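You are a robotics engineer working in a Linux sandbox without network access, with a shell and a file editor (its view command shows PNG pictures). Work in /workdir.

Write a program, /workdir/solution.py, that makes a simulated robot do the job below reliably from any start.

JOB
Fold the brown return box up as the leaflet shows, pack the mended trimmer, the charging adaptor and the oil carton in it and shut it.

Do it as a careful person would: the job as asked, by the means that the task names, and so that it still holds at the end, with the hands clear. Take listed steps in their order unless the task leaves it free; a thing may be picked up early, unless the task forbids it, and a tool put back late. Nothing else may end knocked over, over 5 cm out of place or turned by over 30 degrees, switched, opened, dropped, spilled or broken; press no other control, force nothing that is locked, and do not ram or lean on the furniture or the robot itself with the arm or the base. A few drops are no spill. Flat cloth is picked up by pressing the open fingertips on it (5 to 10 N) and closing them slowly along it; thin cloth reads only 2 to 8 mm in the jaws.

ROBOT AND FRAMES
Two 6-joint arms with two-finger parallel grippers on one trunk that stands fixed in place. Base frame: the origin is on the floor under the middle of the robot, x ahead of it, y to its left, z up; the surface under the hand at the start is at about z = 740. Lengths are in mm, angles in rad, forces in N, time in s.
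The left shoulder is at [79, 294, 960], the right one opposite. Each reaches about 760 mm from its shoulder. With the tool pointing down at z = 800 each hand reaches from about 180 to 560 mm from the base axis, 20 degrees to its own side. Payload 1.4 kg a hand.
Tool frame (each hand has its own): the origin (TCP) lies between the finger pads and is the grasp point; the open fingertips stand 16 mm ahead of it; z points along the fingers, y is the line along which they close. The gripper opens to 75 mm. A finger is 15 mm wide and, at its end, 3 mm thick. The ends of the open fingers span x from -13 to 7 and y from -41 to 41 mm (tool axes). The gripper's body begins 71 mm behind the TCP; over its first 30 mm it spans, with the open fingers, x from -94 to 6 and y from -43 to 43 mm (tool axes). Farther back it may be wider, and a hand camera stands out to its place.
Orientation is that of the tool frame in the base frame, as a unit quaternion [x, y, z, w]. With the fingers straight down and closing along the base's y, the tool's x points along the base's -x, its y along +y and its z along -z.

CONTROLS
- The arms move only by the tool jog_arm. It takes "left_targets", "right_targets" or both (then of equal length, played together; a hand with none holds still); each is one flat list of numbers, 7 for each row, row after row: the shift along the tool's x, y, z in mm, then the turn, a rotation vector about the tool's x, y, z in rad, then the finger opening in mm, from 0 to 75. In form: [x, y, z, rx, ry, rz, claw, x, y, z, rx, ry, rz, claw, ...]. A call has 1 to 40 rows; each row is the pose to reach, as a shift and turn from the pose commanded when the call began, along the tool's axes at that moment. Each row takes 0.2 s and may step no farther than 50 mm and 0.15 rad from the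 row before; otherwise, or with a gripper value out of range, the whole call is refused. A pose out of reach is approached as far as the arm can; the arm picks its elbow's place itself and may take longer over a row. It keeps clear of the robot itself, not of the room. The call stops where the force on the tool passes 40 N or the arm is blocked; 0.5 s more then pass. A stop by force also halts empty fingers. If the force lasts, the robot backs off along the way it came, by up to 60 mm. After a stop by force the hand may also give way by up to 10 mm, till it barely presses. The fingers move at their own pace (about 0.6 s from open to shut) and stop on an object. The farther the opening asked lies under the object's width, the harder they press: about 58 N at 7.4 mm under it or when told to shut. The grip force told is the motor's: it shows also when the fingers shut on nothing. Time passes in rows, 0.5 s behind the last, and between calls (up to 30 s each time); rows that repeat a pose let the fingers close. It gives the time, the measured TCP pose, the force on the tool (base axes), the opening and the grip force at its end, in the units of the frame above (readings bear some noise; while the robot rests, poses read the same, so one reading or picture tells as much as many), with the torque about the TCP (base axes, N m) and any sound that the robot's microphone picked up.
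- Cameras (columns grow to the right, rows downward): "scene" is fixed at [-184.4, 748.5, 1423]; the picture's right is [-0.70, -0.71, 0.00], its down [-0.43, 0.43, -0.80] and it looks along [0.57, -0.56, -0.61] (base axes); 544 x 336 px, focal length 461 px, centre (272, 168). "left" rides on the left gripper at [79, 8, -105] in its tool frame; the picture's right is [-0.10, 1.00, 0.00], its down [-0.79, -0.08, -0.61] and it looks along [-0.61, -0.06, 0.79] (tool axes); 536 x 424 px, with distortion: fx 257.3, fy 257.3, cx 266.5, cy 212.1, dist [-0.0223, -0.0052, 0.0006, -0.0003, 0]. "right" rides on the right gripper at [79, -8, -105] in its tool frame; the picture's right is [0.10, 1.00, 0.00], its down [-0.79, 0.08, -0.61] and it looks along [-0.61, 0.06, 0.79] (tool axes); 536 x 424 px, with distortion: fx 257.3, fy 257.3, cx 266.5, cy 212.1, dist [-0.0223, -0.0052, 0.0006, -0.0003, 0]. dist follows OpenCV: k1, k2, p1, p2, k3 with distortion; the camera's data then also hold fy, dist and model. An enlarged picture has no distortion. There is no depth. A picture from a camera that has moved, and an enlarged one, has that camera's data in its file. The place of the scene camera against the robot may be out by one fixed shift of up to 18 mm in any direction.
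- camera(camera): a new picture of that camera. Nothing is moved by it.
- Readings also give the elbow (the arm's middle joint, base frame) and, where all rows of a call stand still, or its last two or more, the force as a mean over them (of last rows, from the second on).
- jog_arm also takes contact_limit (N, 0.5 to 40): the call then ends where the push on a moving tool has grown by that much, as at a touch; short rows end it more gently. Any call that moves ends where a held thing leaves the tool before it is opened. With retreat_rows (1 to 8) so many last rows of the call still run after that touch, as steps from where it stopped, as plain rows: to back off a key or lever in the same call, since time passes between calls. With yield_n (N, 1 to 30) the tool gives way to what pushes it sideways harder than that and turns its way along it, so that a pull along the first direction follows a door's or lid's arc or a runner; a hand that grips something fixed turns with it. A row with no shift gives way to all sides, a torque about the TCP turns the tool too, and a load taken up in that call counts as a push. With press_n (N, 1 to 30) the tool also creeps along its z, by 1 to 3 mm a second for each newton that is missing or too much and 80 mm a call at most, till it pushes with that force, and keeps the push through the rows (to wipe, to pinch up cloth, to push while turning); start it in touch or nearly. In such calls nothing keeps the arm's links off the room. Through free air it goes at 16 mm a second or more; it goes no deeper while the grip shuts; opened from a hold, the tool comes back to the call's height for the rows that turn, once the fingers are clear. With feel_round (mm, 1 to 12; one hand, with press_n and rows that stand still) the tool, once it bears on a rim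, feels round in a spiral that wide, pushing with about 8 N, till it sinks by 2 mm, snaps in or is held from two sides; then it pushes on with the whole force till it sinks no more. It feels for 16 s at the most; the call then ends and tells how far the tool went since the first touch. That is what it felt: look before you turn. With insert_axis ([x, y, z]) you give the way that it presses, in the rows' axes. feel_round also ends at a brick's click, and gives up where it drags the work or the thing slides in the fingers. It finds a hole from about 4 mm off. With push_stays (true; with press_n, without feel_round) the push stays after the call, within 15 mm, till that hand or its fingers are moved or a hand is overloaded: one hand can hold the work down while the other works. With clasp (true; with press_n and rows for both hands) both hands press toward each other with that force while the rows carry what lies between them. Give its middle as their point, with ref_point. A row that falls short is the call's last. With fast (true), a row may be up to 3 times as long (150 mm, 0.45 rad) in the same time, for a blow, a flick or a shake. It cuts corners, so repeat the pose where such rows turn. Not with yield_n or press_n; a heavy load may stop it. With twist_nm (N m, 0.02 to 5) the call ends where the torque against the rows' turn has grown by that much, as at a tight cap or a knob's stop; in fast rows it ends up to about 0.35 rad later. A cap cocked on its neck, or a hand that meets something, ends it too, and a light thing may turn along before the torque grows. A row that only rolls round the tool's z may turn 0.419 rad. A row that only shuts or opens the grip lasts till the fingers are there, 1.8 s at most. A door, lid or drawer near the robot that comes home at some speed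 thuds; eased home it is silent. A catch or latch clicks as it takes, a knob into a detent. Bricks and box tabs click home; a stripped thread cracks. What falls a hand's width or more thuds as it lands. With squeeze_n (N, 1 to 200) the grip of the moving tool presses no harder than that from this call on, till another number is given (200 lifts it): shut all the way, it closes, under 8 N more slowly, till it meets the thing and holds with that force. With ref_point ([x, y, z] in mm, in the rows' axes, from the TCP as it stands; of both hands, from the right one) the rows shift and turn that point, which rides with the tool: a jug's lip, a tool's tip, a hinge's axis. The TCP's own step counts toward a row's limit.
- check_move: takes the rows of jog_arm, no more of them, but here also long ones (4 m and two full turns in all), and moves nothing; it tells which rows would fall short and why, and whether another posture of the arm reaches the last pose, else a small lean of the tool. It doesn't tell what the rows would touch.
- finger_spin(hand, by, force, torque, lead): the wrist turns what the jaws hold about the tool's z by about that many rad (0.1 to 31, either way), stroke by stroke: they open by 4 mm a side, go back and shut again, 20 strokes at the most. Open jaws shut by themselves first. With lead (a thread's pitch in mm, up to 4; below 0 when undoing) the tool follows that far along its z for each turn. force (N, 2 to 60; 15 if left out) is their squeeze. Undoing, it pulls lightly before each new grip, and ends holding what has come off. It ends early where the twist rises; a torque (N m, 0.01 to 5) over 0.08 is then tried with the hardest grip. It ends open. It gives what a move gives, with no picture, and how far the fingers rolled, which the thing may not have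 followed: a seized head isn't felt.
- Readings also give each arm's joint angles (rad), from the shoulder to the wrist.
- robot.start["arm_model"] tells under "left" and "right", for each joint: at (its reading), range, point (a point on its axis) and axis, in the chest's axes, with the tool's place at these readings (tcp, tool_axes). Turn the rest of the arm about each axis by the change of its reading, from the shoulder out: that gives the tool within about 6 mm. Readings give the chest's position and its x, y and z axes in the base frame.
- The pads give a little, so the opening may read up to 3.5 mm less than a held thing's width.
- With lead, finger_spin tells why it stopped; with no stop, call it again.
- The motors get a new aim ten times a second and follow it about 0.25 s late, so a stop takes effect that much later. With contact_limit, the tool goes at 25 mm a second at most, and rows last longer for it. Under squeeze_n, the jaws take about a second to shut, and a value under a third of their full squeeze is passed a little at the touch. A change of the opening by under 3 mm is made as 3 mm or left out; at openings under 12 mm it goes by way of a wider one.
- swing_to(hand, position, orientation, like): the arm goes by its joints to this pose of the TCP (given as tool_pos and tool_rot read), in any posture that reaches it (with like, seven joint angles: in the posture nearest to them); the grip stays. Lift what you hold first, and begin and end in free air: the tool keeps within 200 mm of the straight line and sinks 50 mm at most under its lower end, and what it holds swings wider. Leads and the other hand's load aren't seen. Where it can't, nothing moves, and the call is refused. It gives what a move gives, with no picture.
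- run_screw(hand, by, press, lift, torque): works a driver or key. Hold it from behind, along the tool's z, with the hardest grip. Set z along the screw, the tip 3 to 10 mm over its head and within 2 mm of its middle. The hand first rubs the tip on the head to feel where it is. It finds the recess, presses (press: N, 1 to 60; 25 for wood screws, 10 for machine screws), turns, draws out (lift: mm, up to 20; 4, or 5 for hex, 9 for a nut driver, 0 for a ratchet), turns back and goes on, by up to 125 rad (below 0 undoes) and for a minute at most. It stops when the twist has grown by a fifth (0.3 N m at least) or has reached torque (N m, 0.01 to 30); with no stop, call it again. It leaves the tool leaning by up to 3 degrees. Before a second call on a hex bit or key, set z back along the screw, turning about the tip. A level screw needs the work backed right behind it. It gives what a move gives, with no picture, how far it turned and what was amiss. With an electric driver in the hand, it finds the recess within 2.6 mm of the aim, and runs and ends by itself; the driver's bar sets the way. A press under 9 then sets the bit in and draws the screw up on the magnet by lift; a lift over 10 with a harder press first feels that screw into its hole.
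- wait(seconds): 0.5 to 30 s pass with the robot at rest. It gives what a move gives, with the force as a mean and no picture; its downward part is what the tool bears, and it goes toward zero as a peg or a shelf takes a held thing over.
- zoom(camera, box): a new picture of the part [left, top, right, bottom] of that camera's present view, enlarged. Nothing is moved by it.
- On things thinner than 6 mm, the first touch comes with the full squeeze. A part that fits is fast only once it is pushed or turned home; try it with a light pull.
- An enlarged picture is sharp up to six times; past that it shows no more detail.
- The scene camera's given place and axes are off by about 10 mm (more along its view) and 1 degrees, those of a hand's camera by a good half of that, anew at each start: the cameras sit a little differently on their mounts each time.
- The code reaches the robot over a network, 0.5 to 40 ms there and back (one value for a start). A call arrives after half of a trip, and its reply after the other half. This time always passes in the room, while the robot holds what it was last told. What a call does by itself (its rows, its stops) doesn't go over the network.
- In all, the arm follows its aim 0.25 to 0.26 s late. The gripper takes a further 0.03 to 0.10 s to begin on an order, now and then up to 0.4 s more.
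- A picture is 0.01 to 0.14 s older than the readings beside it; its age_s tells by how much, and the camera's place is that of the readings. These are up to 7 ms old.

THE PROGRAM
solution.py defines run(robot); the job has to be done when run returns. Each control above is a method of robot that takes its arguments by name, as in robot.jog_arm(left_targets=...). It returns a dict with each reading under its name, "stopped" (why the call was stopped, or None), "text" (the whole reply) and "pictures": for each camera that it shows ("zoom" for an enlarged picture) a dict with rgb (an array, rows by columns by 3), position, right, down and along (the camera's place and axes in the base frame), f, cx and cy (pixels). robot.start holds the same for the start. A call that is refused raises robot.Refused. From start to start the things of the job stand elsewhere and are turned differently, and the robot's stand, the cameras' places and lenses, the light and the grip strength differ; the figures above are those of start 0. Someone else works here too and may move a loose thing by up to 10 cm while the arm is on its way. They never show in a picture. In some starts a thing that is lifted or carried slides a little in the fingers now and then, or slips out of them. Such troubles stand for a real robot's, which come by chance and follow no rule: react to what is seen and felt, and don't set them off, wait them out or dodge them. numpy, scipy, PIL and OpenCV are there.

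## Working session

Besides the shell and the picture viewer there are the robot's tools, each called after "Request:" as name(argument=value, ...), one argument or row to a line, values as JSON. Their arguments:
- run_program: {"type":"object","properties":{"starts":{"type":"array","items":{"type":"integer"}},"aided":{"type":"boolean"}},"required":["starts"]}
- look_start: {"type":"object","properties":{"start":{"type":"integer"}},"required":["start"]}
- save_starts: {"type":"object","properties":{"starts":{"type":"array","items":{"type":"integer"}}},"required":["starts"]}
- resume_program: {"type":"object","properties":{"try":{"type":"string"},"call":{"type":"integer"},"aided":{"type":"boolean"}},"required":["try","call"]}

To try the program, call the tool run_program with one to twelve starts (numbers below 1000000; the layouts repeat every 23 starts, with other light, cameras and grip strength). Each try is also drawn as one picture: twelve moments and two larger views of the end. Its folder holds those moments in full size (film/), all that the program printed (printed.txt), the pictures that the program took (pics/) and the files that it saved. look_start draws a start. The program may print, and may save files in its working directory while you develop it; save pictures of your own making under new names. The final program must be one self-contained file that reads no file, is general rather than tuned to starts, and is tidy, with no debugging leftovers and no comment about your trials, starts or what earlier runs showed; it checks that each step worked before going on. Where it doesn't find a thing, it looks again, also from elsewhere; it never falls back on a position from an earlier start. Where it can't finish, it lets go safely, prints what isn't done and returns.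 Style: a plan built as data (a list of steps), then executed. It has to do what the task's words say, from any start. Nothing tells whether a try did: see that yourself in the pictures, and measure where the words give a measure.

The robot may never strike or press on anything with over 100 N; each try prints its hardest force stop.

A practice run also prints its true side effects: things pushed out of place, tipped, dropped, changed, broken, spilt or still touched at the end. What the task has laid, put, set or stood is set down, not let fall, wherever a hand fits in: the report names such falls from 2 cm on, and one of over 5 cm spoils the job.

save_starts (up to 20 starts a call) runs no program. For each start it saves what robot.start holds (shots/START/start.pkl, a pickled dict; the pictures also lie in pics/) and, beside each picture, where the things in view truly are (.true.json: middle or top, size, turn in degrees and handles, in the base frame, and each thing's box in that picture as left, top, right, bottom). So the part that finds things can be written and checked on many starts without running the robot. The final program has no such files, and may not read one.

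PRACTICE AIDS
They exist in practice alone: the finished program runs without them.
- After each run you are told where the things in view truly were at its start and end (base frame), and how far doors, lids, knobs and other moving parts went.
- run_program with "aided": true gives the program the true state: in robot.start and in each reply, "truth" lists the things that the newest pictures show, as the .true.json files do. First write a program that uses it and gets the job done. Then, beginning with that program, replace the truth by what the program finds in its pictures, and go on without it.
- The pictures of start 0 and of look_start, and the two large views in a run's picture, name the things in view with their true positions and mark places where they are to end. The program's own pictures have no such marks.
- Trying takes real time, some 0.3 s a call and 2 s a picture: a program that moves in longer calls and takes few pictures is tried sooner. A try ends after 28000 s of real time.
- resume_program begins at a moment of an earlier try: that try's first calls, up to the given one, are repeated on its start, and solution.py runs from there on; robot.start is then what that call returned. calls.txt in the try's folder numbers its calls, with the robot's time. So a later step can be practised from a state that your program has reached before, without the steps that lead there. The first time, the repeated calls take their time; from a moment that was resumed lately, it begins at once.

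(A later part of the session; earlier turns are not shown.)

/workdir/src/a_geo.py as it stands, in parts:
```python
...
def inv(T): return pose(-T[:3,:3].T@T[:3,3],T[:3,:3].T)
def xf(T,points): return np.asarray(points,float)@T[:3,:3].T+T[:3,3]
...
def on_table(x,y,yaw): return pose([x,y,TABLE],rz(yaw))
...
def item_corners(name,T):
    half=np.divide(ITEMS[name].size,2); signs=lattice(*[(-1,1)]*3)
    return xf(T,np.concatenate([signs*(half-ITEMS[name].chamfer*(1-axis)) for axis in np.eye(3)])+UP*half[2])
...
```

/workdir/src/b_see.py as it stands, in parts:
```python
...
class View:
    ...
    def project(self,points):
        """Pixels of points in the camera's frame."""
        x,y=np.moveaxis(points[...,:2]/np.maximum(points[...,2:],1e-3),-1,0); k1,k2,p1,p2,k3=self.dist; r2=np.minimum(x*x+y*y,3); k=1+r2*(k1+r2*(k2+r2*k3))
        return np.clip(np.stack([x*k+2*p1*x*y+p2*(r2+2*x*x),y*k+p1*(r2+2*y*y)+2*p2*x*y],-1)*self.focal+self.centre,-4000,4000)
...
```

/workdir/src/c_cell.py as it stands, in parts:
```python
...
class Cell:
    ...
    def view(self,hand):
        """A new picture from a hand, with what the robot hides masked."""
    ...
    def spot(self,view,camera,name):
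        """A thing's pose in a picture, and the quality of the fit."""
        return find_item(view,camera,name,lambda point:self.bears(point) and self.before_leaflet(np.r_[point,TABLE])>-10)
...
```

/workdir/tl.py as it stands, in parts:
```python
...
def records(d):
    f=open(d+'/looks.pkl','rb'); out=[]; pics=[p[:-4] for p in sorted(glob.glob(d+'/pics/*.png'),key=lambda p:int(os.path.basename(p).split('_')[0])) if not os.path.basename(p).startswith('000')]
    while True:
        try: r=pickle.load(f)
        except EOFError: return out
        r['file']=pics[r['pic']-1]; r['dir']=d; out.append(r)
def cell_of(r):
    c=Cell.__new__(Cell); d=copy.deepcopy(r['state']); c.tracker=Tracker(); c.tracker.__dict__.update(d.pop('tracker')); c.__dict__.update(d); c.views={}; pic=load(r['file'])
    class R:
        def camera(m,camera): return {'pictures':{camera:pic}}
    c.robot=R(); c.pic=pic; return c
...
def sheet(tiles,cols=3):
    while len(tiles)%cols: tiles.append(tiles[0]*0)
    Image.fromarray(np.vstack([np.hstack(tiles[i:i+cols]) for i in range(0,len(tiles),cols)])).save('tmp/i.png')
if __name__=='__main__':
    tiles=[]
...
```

```bash
cd /workdir; d=$(ls -d runs/* | tail -1); echo $d; sed -n '/MARK 8/,$p' $d/log.txt | sed 's/ *> lock_front_wall//; s/\. / /g; s/  */ /g' | cut -c1-150 | tail -n +28 | head -130
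```

```text
runs/069_start13
 r [-48 -65 46.] F [-1 -4 4.] w47 inner=96
 r [-48 -65 44.] F [-4 -8 11.] w42 inner=100 top=5 near=80
 r [-48 -67 40.] F [-6 -9 16.] w37 inner=108
 r [-48 -67 39.] F [-2 -5 14.] w36 inner=110 near=82 far=82
 r [-48 -68 37.] F [-2 -4 15.] w36 inner=112 top=7
 r [-48 -70 35.] F [-4 -7 16.] w31 inner=115 top=14
 r [-48 -72 35.] F [-3 -4 16.] w29 inner=117 near=84 far=84
 r [-48 -72 34.] F [-3 -4 16.] w27 inner=119
 r [-48 -74 33.] F [-3 -5 17.] w23 top=21 inner=121
 r [-48 -76 32.] F [-3 -4 16.] w19 top=25 inner=124 near=86 far=86
 r [-47 -77 30.] F [-1 -4 15.] w18 top=28
 r [-46 -81 32.] F [1 0 8.] w10 top=47
 r [-46 -83 30.] F [-5 -3 10.] w8 top=54
 r [-46 -83 30.] F [0 1 9.] w8 
 r [-46 -83 30.] F [-2 -1 11.] w8 top=56 near=88 far=88
 l [ 82 -82 101.] F [ 7 -4 0.] w0 inner=122
 l [ 79 -80 66.] F [-4 2 1.] w0 
 l [ 79 -80 66.] F [ 0 -1 -1.] w0 
 l [ 78 -77 56.] F [ 2 -2 6.] w0 
 l [ 77 -78 54.] F [-1 1 11.] w0 top=57
 l [ 77 -77 53.] F [-0 -0 16.] w0 
 l [ 76 -77 52.] F [ 0 0 20.] w0 
 l [ 75 -76 49.] F [ 0 -1 24.] w0 
 l [ 75 -76 48.] F [ 0 -1 27.] w0 
 l [ 73 -75 43.] F [ 0 0 29.] w0 
 STOP lock_front_wall t714 stopped in row 5 (left hand): the arm was blocked (hand on something outsid
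 l [ 75 -80 58.] F [-2 1 1.] w0 
 l [ 76 -79 57.] F [ 3 -2 2.] w0 
 l [ 79 -77 105.] F [-4 2 -2.] w75 
 l [ 76 -8 132.] F [ 6 -3 1.] w75 
 r [-47 -77 30.] F [ 0 -0 1.] w30 inner=106 top=38 front=88
 r [-53 -85 93.] F [ 0 0 -1.] w30 top=35 inner=100 back=2
 #69 lock_front_wall l FAILED 47/0.35 53/0.41 61/0.31
 #70 lock_front_wall l front 56(52) inner!100/84 top!10/29 206/0.56 208/0.57 209/0.57 183/0.54 253/0.56
Trouble while trying to fold the front wall up and over the ears: the tabs have not clicked home.
 plan [392 137 5.] r[-55,1,24|(0,60),30,0]7 r[-55,1,24|80,45,0]11
 r [ -51 -118 116.] F [1 1 2.] w75 back=0
 r [-52 -97 50.] F [-1 -1 2.] w75 
 r [-50 -93 53.] F [ 0 -1 1.] w75 
 r [-48 -80 58.] F [-0 -1 -0.] w75 
 r [-49 -78 56.] F [-0 -1 -0.] w75 
 r [-50 -77 56.] F [-0 -1 -1.] w75 front=54
 r [-50 -77 56.] F [-1 -2 1.] w75 
 r [-50 -71 58.] F [-1 -2 -1.] w75 nfe=89 inner=79 front=64 ffe=88
 r [-50 -69 60.] F [ 1 -1 -1.] w75 nfe=92 front=68 ffe=90
 r [-50 -70 56.] F [-0 -3 -1.] w62 nfe=94 inner=77 front=74
 r [-51 -68 51.] F [ 2 -2 1.] w51 nfe=98 top=28 front=79
 r [-51 -65 47.] F [-1 -4 2.] w47 nfe=105 front=86 ffe=96
 r [-51 -65 46.] F [-2 -3 3.] w47 
 r [-51 -65 46.] F [-1 -4 6.] w47 
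 l [-1 69 2.] F [ 1 3 18.] w75 nfe=111 top=26 inner=80 front=91 near=87 ffe=101
 r [-50 -63 44.] F [-2 -5 8.] w41 
 r [-50 -63 44.] F [-2 -4 9.] w41 
 r [-50 -63 43.] F [-3 -5 10.] w41 far=84
 r [-54 -70 8.] F [-1 -1 1.] w35 nfe=90 front=89 inner=111 top=40 far=86 ffe=90
 r [-54 -71 14.] F [ 0 2 -0.] w35 
 r [-53 -72 28.] F [ 2 2 -2.] w35 inner=105 top=36
 r [-51 -74 30.] F [-0 1 2.] w26 inner=110
 r [-51 -78 29.] F [-2 0 3.] w17 top=42 inner=119
 r [-51 -81 28.] F [-1 2 3.] w8 top=56 inner=123
 r [-50 -80 26.] F [-1 -0 2.] w11 top=52
 r [-50 -80 25.] F [-3 -2 3.] w11 
 r [-50 -80 25.] F [-4 -3 5.] w10 inner=121 top=54
 l [ 82 -81 97.] F [ 1 -1 -0.] w0 far=88
 l [ 83 -81 62.] F [-0 -1 1.] w0 
 l [ 81 -80 62.] F [-1 -1 -0.] w0 
 l [ 78 -80 62.] F [ 1 -1 -0.] w0 
 l [ 75 -78 56.] F [ 2 -1 7.] w0 
 l [ 74 -78 55.] F [-0 -1 13.] w0 inner=120 top=58
 l [ 74 -78 55.] F [-0 -1 13.] w0 
 l [ 74 -78 55.] F [-0 -1 13.] w0 
 l [ 74 -78 54.] F [-0 -1 16.] w0 
 l [ 72 -77 51.] F [ 1 -2 20.] w0 inner=118 top=61
 l [ 72 -76 48.] F [ 1 -1 24.] w0 inner=109 top=71 near=88
 NOTE lock_front_wall t825 heard: click, click
 l [ 71 -76 47.] F [ 1 -2 27.] w0 inner=101 top=80
 l [ 77 -77 58.] F [-2 1 0.] w0 
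 l [ 79 -78 113.] F [-2 1 -1.] w75 
 l [ 79 -11 146.] F [ 5 -2 0.] w75 
 r [-52 -84 23.] F [-1 -1 0.] w30 
 r [-52 -84 98.] F [ 1 1 -2.] w30 
 #119 lock_front_wall l front 93(90) 
MARK 9 834.7 fold the far wing up [432s]
 plan [393 132 6.] l[225,1,0,44|-]17
 #120 __init__ l fw 2(0) 
 #122 roll_up l fw 22 
 #124 roll_up l fw 39(37) 
 #126 roll_up l fw 73(72) 
 #127 land l 78/0.55 76/0.54 71/0.50
 #128 press_over l fw 97 
MARK 10 954.7 fold the near wing up [549s]
 drew 2 [385 141 4.] [412 135 0.] est [414 135 0.] true [403 134 2.]
 slid [386 142 4.] > [412 135 0.] [406 137 2.]
 plan [406 137 2.] l[205,-1,0,44|-]5
 #132 __init__ l nw 9(0)BAD 
 #134 roll_up l nw 21 
 #136 roll_up l nw 29 66/0.74 66/0.76 66/0.77 100/0.71
 drew 2 [400 139 3.] [412 135 0.] est [411 132 0.] true [405 137 1.]
 slid [398 139 2.] > [412 135 0.] [408 139 1.]
 plan [408 139 1.] l[205,-1,0,44|-]10
 #140 __init__ l nw 29 76/0.72 74/0.72 74/0.72 122/0.76
 #142 roll_up l nw 46(44) 79/0.71 77/0.71 79/0.73 127/0.78
 #144 roll_up l nw 67 57/0.58 79/0.72 78/0.72 103/0.57
 #146 press_over l nw 90(86) 
MARK 11 1142.7 fold the flap up [725s]
 plan [412 148 4.] l[-60,1,0,44|-]17
 #147 __init__ l flap -2(0) 
 #149 roll_up l flap 18(21) 
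 #151 roll_up l flap 29(32) 
 #153 roll_up l flap 71(69) 
MARK 12 1220.7 pack the oil carton [791s]
 drew 2 [410 146 4.] [412 105 4.] est [411 105 4.] true [406 118 3.]
 #157 slide r 307/0.60 310/0.60 310/0.60
 drew 2 [407 119 3.] [412 105 4.] est [411 107 4.] true [407 113 3.]
 #159 slide r 294/0.61 296/0.61 296/0.61
 slid [409 147 4.] > [412 105 4.] [410 113 4.]
 plan [410 113 4.] r[180,-35,0|-]2
 #160 take spot 0.75 [-0 2 -1.] z12
 #161 take spot 0.83 [-2 2 -0.] z12
 take True w27.5
 #163 carry spot 0.95 [-4 4 0.] z15
MARK 13 1291.5 pack the trimmer [856s]
 plan [409 113 4.] r[0,-28,0|-]11
 #164 take spot 0.82 [-17 4 -1.] z12
 #165 take spot 0.80 [-16 4 -1.] z12
 take True w32.8
 #167 carry spot 0.72 [-11 2 1.] z15
MARK 14 1323.7 pack the adaptor [883s]
 plan [409 113 4.] r[0,-14,0|-]2
 #168 take spot 0.98 [-6 -4 -1.] z12
```

```bash
cd /workdir; sed -n '/MARK 14/,$p' runs/069_start13/log.txt | cut -c1-170; cat > tmp/w3.py <<'E'
import sys; sys.path.insert(0,'.')
from tl import *
def item_tile(r):
    c=cell_of(r); hand='right' if 'right' in r['file'] else 'left'; v=c.view(hand); T,q=c.spot(v,r['camera'],r['item']); im=np.clip(c.pic['rgb']*150./np.percentile(v.light,85),0,255).astype(np.uint8)
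    cs,_=cv2.findContours(v.mask,cv2.RETR_LIST,cv2.CHAIN_APPROX_NONE); cv2.drawContours(im,cs,-1,(80,80,255),1); t=r['true']
    for X,col in ((T,(0,255,255)),(t and on_table(*t['centre'][:2],t['yaw']),(255,0,0))):
        if X is not None: cv2.polylines(im,[cv2.convexHull(v.project(xf(inv(r['camera']),item_corners(r['item'],X))).astype(np.int32))],True,col,1)
    cv2.putText(im,'#%d %.2f'%(r['pic'],q),(4,14),0,.5,(255,255,0)); return im
if __name__=='__main__':
    tiles=[]
    for a in sys.argv[1:]:
        run,ps=a.split(':'); R={r['pic']:r for r in records(glob.glob('runs/'+run.replace('_','_start'))[0]) if 'item' in r}
        tiles+=[item_tile(R[int(p)]) for p in ps.split(',')]
    sheet(tiles)
E
python3 tmp/w3.py 069_13:164,165,167
```

```text
MARK 14 1323.7 pack the adaptor [883s]
  plan [409. 113.   4.] r[0,-14,0|-]2
  #168 take spot 0.98 [-6. -4. -1.] z12
  #169 take spot 0.94 [-7. -3. -0.] z12
  take True w37.4
  #170 carry r FAILED  159/0.49 159/0.49 158/0.49
  #171 carry spot 0.91 [-3. -3. -1.] z15
MARK 15 1357.8 shut the lid [910s]
  plan [409. 113.   4.] l[1,-1,235,40|-30,1,0,27]25 l[0,0,48,12|0,1,0]25
  #172 shut_lid r  244/0.59 245/0.59 248/0.60
  #173 lift_lid l  68/0.60 69/0.60 69/0.60
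  #174 lift_lid l FAILED  0/0.00 0/0.00 31/0.35
  #175 lift_lid l back 12(11) lid -5(-2) 
  #176 tuck r lid 81(56)BAD top!88/77 40/0.54 49/0.35 49/0.35 129/0.79
WATCHDOG
```

View /workdir/tmp/i.png

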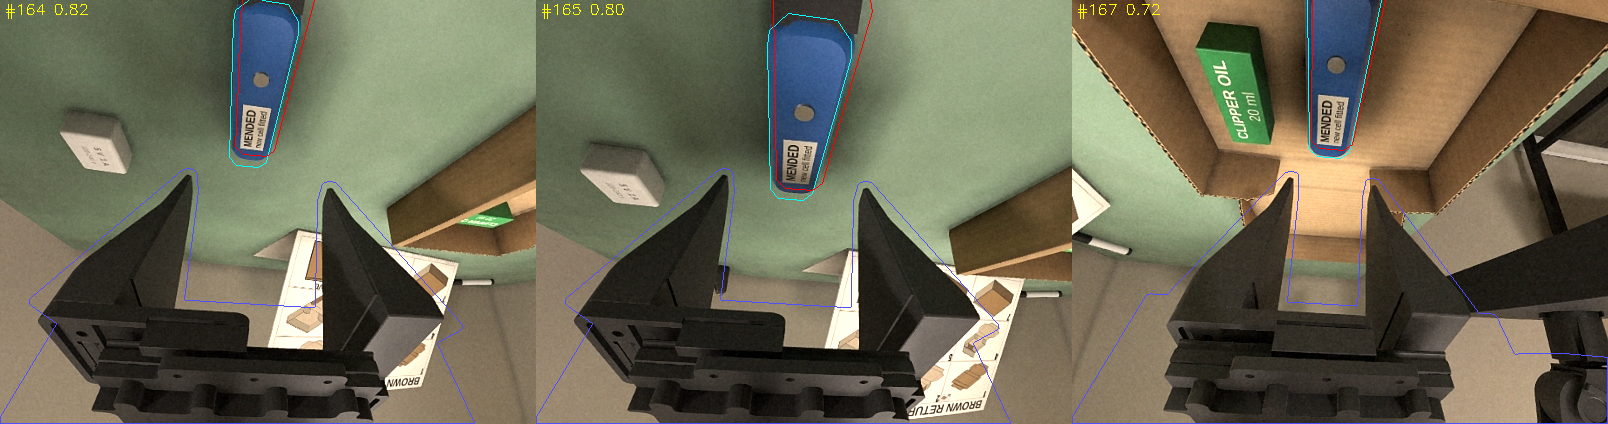

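```bash
cd /workdir; ls; wc -l src/*; cat b.sh; cat r.sh; cat dv/debug.py
```

```text
__pycache__
b.sh
bak
dev
dry.py
dv
dv.py
fmap.py
p.sh
pics
r.sh
runs
shots
solution.py
src
start0
t1.py
t10.py
t11.py
t2.py
t3.py
t4.py
t5.py
t6.py
t7.py
t8.py
t9.py
ti.py
tl.py
tmp
tools.py
ts.py
tt.py
v.sh
vt.py
  165 src/a_geo.py
  244 src/b_see.py
  212 src/c_cell.py
   41 src/d_survey.py
  177 src/e_move.py
  238 src/f_fold.py
   85 src/g_lid.py
   29 src/h_run.py
 1191 total
#!/bin/bash
# b.sh 'python settings' : dev build
cd /workdir; (echo 'def SECTION(s): pass'; cat src/*.py dv/debug.py; echo "$1"; [ -n "$2" ] && cat $2) > solution.py; python3 -m py_compile solution.py
#!/bin/bash
# r.sh 'settings' RUN:MARK[:FIRST] ... : build with saved states
cd /workdir; s="$1"; shift
python3 - "$@" <<'P'
import sys,glob,re
S={}
for a in sys.argv[1:]:
    run,mark,*first=a.split(':'); d=glob.glob('runs/'+run.replace('_','_start'))[0]; t=float(re.search(r'MARK %s ([\d.]+)'%mark,open(d+'/log.txt').read()).group(1))
    S[t]=(int((first or [mark])[0]),open(f'{d}/state_{mark}.pkl','rb').read() if len(first)<2 else eval(first[1]))
    print(d,[l.split()[:2] for l in open(d+'/calls.txt') if l.split()[-1]=='wait' and t-.75<float(l.split()[1])<t+.2])
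open('dv/_state.py','w').write('STATES='+repr(S)+'\n')
P
./b.sh "$s" dv/_state.py
import pickle,threading,os,_thread,sys,time,traceback
_LOG=open('log.txt','w',buffering=1); _print=print; _REC=open('looks.pkl','wb')
def print(*a,**k): _print(*a,file=_LOG,**k)
np.set_printoptions(precision=0,suppress=True,linewidth=200)
def watchdog(sec):
    def bark(): print('WATCHDOG'); _thread.interrupt_main()
    for t in (threading.Timer(sec,bark),threading.Timer(sec+20,lambda:os._exit(1))): t.daemon=True; t.start()
SHORT={'left side':'near','right side':'far','left front ear':'near front ear','right front ear':'far front ear','left back ear':'near back ear','right back ear':'far back ear',
       'front wall':'front','wall top':'top','inner wall':'inner','back wall':'back','lid':'lid','lid flap':'flap','left lid wing':'near wing','right lid wing':'far wing'}
TN={'trimmer':'mended trimmer','adaptor':'charging adaptor','oil carton':'oil carton'}
def abbr(k): return ''.join(w[0] for w in k.split()) if ' ' in k else k
def caller(*skip):
    f=sys._getframe(2)
    while f.f_code.co_name in ('play','move','go','look','locate','measure','<lambda>','view','spot')+skip: f=f.f_back
    return f.f_code.co_name
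HELP=True; TRACE=(); FIRST=0; LAST=99; LIMIT=3000
class Tap:
    def __init__(s,robot,cell): s.r,s.c,s.start,s.Refused=robot,cell,robot.start,robot.Refused; s.pics=0
    def __getattr__(s,k): return getattr(s.r,k)
    def camera(s,**k):
        r=s.r.camera(**k); s.pics+=1; s.c.truth(r); return r
class Dev(Cell):
    def __init__(s,robot): s.T={}; s.seen={}; s.told={}; s.known={}; Cell.__init__(s,Tap(robot,s))
    def state(s): return {**{k:v for k,v in s.__dict__.items() if k not in('robot','views','tracker','reply')},'tracker':s.tracker.__dict__,'reply':{k:v for k,v in s.reply.items() if k not in('pictures','truth','text','arm_model')}}
    def truth(s,r):
        s.seen={}
        if 'truth' not in r: return
        t=r['truth']; t=t['things'] if isinstance(t,dict) else t; T={x['name'].replace('brown return box','').strip():x for x in t}; s.T.update(T); s.now=T
        s.seen={SHORT.get(k,k):x['now'] for k,x in T.items() if 'now' in x}; s.known.update(s.seen)
    def changed(s,least=2.5):
        new={k:a for k,a in s.seen.items() if abs(a-s.told.get(k,0))>least}; s.told.update(new); return ' '.join(f'{abbr(k)}={a:.0f}' for k,a in new.items())
    def peek(s,note='',cam='scene'): s.robot.camera(camera=cam); print('   peek',note,s.changed(1.5))
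    def sight(s,*a,**k):
        r=Cell.sight(s,*a,**k); s.fits.append('%d/%.2f'%(r[1].good,r[1].share)); return r
    def look(s,hand,folds=None,far=False):
        before=copy.deepcopy(s.state()); s.fits=[]; ok=Cell.look(s,hand,folds,far); who=caller(); out=''
        pickle.dump(dict(state=before,hand=hand,folds=folds,far=far,pic=s.robot.pics,seen=s.seen,known=dict(s.known),box=s.T.get(''),who=who),_REC); _REC.flush()
        if not ok: out+=' FAILED'
        elif s.seen:
            b=s.T['']; e=place_of(s.box())-[*b['centre'][:2],b['yaw']]; e[2]=(e[2]+90)%180-90
            if np.hypot(*e[:2])>12 or abs(e[2])>3: out+=' BOXERR %s'%e
        for n in (folds or ()) if ok else ():
            out+=' %s %.0f'%(abbr(n),s.angles[n])
            if n in s.seen:
                e=s.angles[n]-s.seen[n]; s.told[n]=s.seen[n]; out+='(%.0f)'%s.seen[n] if abs(e)>1.5 else ''
                if abs(e)>5:
                    out+='BAD'
                    if HELP: s.angles[n]=s.seen[n]
        off=' '.join('%s!%.0f/%.0f'%(abbr(n),s.angles[n],a) for n,a in s.seen.items() if abs(a-s.angles[n])>7 and abs(a-s.told.get(n,0))>2.5); s.changed()
        if out or off or len(s.fits)>2: print('  #%d %s %s%s %s'%(s.robot.pics,who,hand[0],out,off),*(s.fits if len(s.fits)>2 or not ok else ()))
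        return ok
    def spot(s,view,camera,name):
        T,q=Cell.spot(s,view,camera,name); who=caller()
        if who not in('survey','<genexpr>'):
            pickle.dump(dict(state=s.state(),item=name,camera=camera,pic=s.robot.pics,true=s.T.get(TN[name]),who=who),_REC); _REC.flush(); t=s.T.get(TN[name]); e=''
            if t and T is not None: e=place_of(inv(on_table(*t['centre'][:2],t['yaw']))@T); e[2]=(e[2]+90)%180-90
            print('  #%d %s spot %.2f'%(s.robot.pics,who,q),e,'' if not t else 'z%.0f'%(t['centre'][2]-TABLE))
        return T,q
    def play(s,goals,**k):
        ok=Cell.play(s,goals,**k); bad=[l[:90] for l in s.reply['text'].split('\n') if 'heard' in l or 'reach' in l or 'short' in l]
        if not ok or bad: print('  STOP' if not ok else '  NOTE',caller(),'t%.0f'%s.reply['time'],(s.reply['stopped'] or '')[:75],*bad)
        who=caller('follow','settle')
        if who in TRACE:
            h=next(iter(goals)); s.robot.camera(camera=h); print('    >',who,h[0],xf(inv(s.box())@s.true(h),TIP),'F',s.box()[:3,:3].T@s.reply[h+'_contact_force'],'w%.0f'%s.width(h),s.changed(1.5))
        return ok
    def mark(s,name):
        s.wait(.5); pickle.dump(s.state(),open(f'state_{name}.pkl','wb')); return s.reply['time']
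_slide,_arrange,_aside,_take=slide,arrange,set_aside,take
_draw=draw
def draw(c,grips,goal):
    a=place_of(c.box()); _draw(c,grips,goal); c.robot.camera(camera='scene'); b=c.T.get('',{'centre':[0,0],'yaw':0}); print('   drew',len(grips),a,place_of(goal),'est',place_of(c.box()),'true',np.r_[b['centre'][:2],b['yaw']])
def slide(c,goal): a=place_of(c.box()); _slide(c,goal); print('  slid',a,'>',place_of(goal),place_of(c.box()))
def set_aside(c,n): print('  aside',n); _aside(c,n)
def take(c,n,ch): r=_take(c,n,ch); print('  take',r,'w%.1f'%c.width(ch.work.hand)); return r
def brief(g): return ','.join('%.0f'%x if np.ndim(x)==0 else '(%s)'%brief(x) for x in g if np.ndim(x)<2) if g is not None else '-'
def arrange(c,*a,**k):
    r=_arrange(c,*a,**k); print('  plan',place_of(c.box()),*['%s[%s|%s]%.0f'%(x.work.hand[0],brief(x.work.grip),brief(x.helper.grip),x.spare) for x in r]); return r
def run(robot):
    watchdog(LIMIT); c=Dev(robot); t0=time.time()
    global FIRST
    if 'STATES' in globals():
        FIRST,state=STATES[min(STATES,key=lambda t:abs(t-robot.start['time']))]
        if isinstance(state,dict): c.angles.update(state); stand_clear(c); survey(c)
        else: d=pickle.loads(state); c.tracker.__dict__.update(d.pop('tracker')); d.pop('reply'); c.__dict__.update(d)
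    if 'setup' in globals(): setup(c)
    try:
        for i,step in enumerate(PLAN):
            if i<FIRST or i>LAST: continue
            print('MARK %d %.1f %s [%.0fs]'%(i,c.mark(i),step.words,time.time()-t0))
            if not perform(c,step): print('GAVE UP'); break
            if i==0: print('  edge',c.table_edge,'foot',c.leaflet[[0,-16],:2].ravel(),*[(n[0],place_of(T)) for n,T in c.items.items()],list(c.mounts))
        print('MARK %d %.1f end [%.0fs]'%(min(LAST+1,len(PLAN)),c.mark(min(LAST+1,len(PLAN))),time.time()-t0)); stand_clear(c)
    except Exception: print(traceback.format_exc()[-900:])
```

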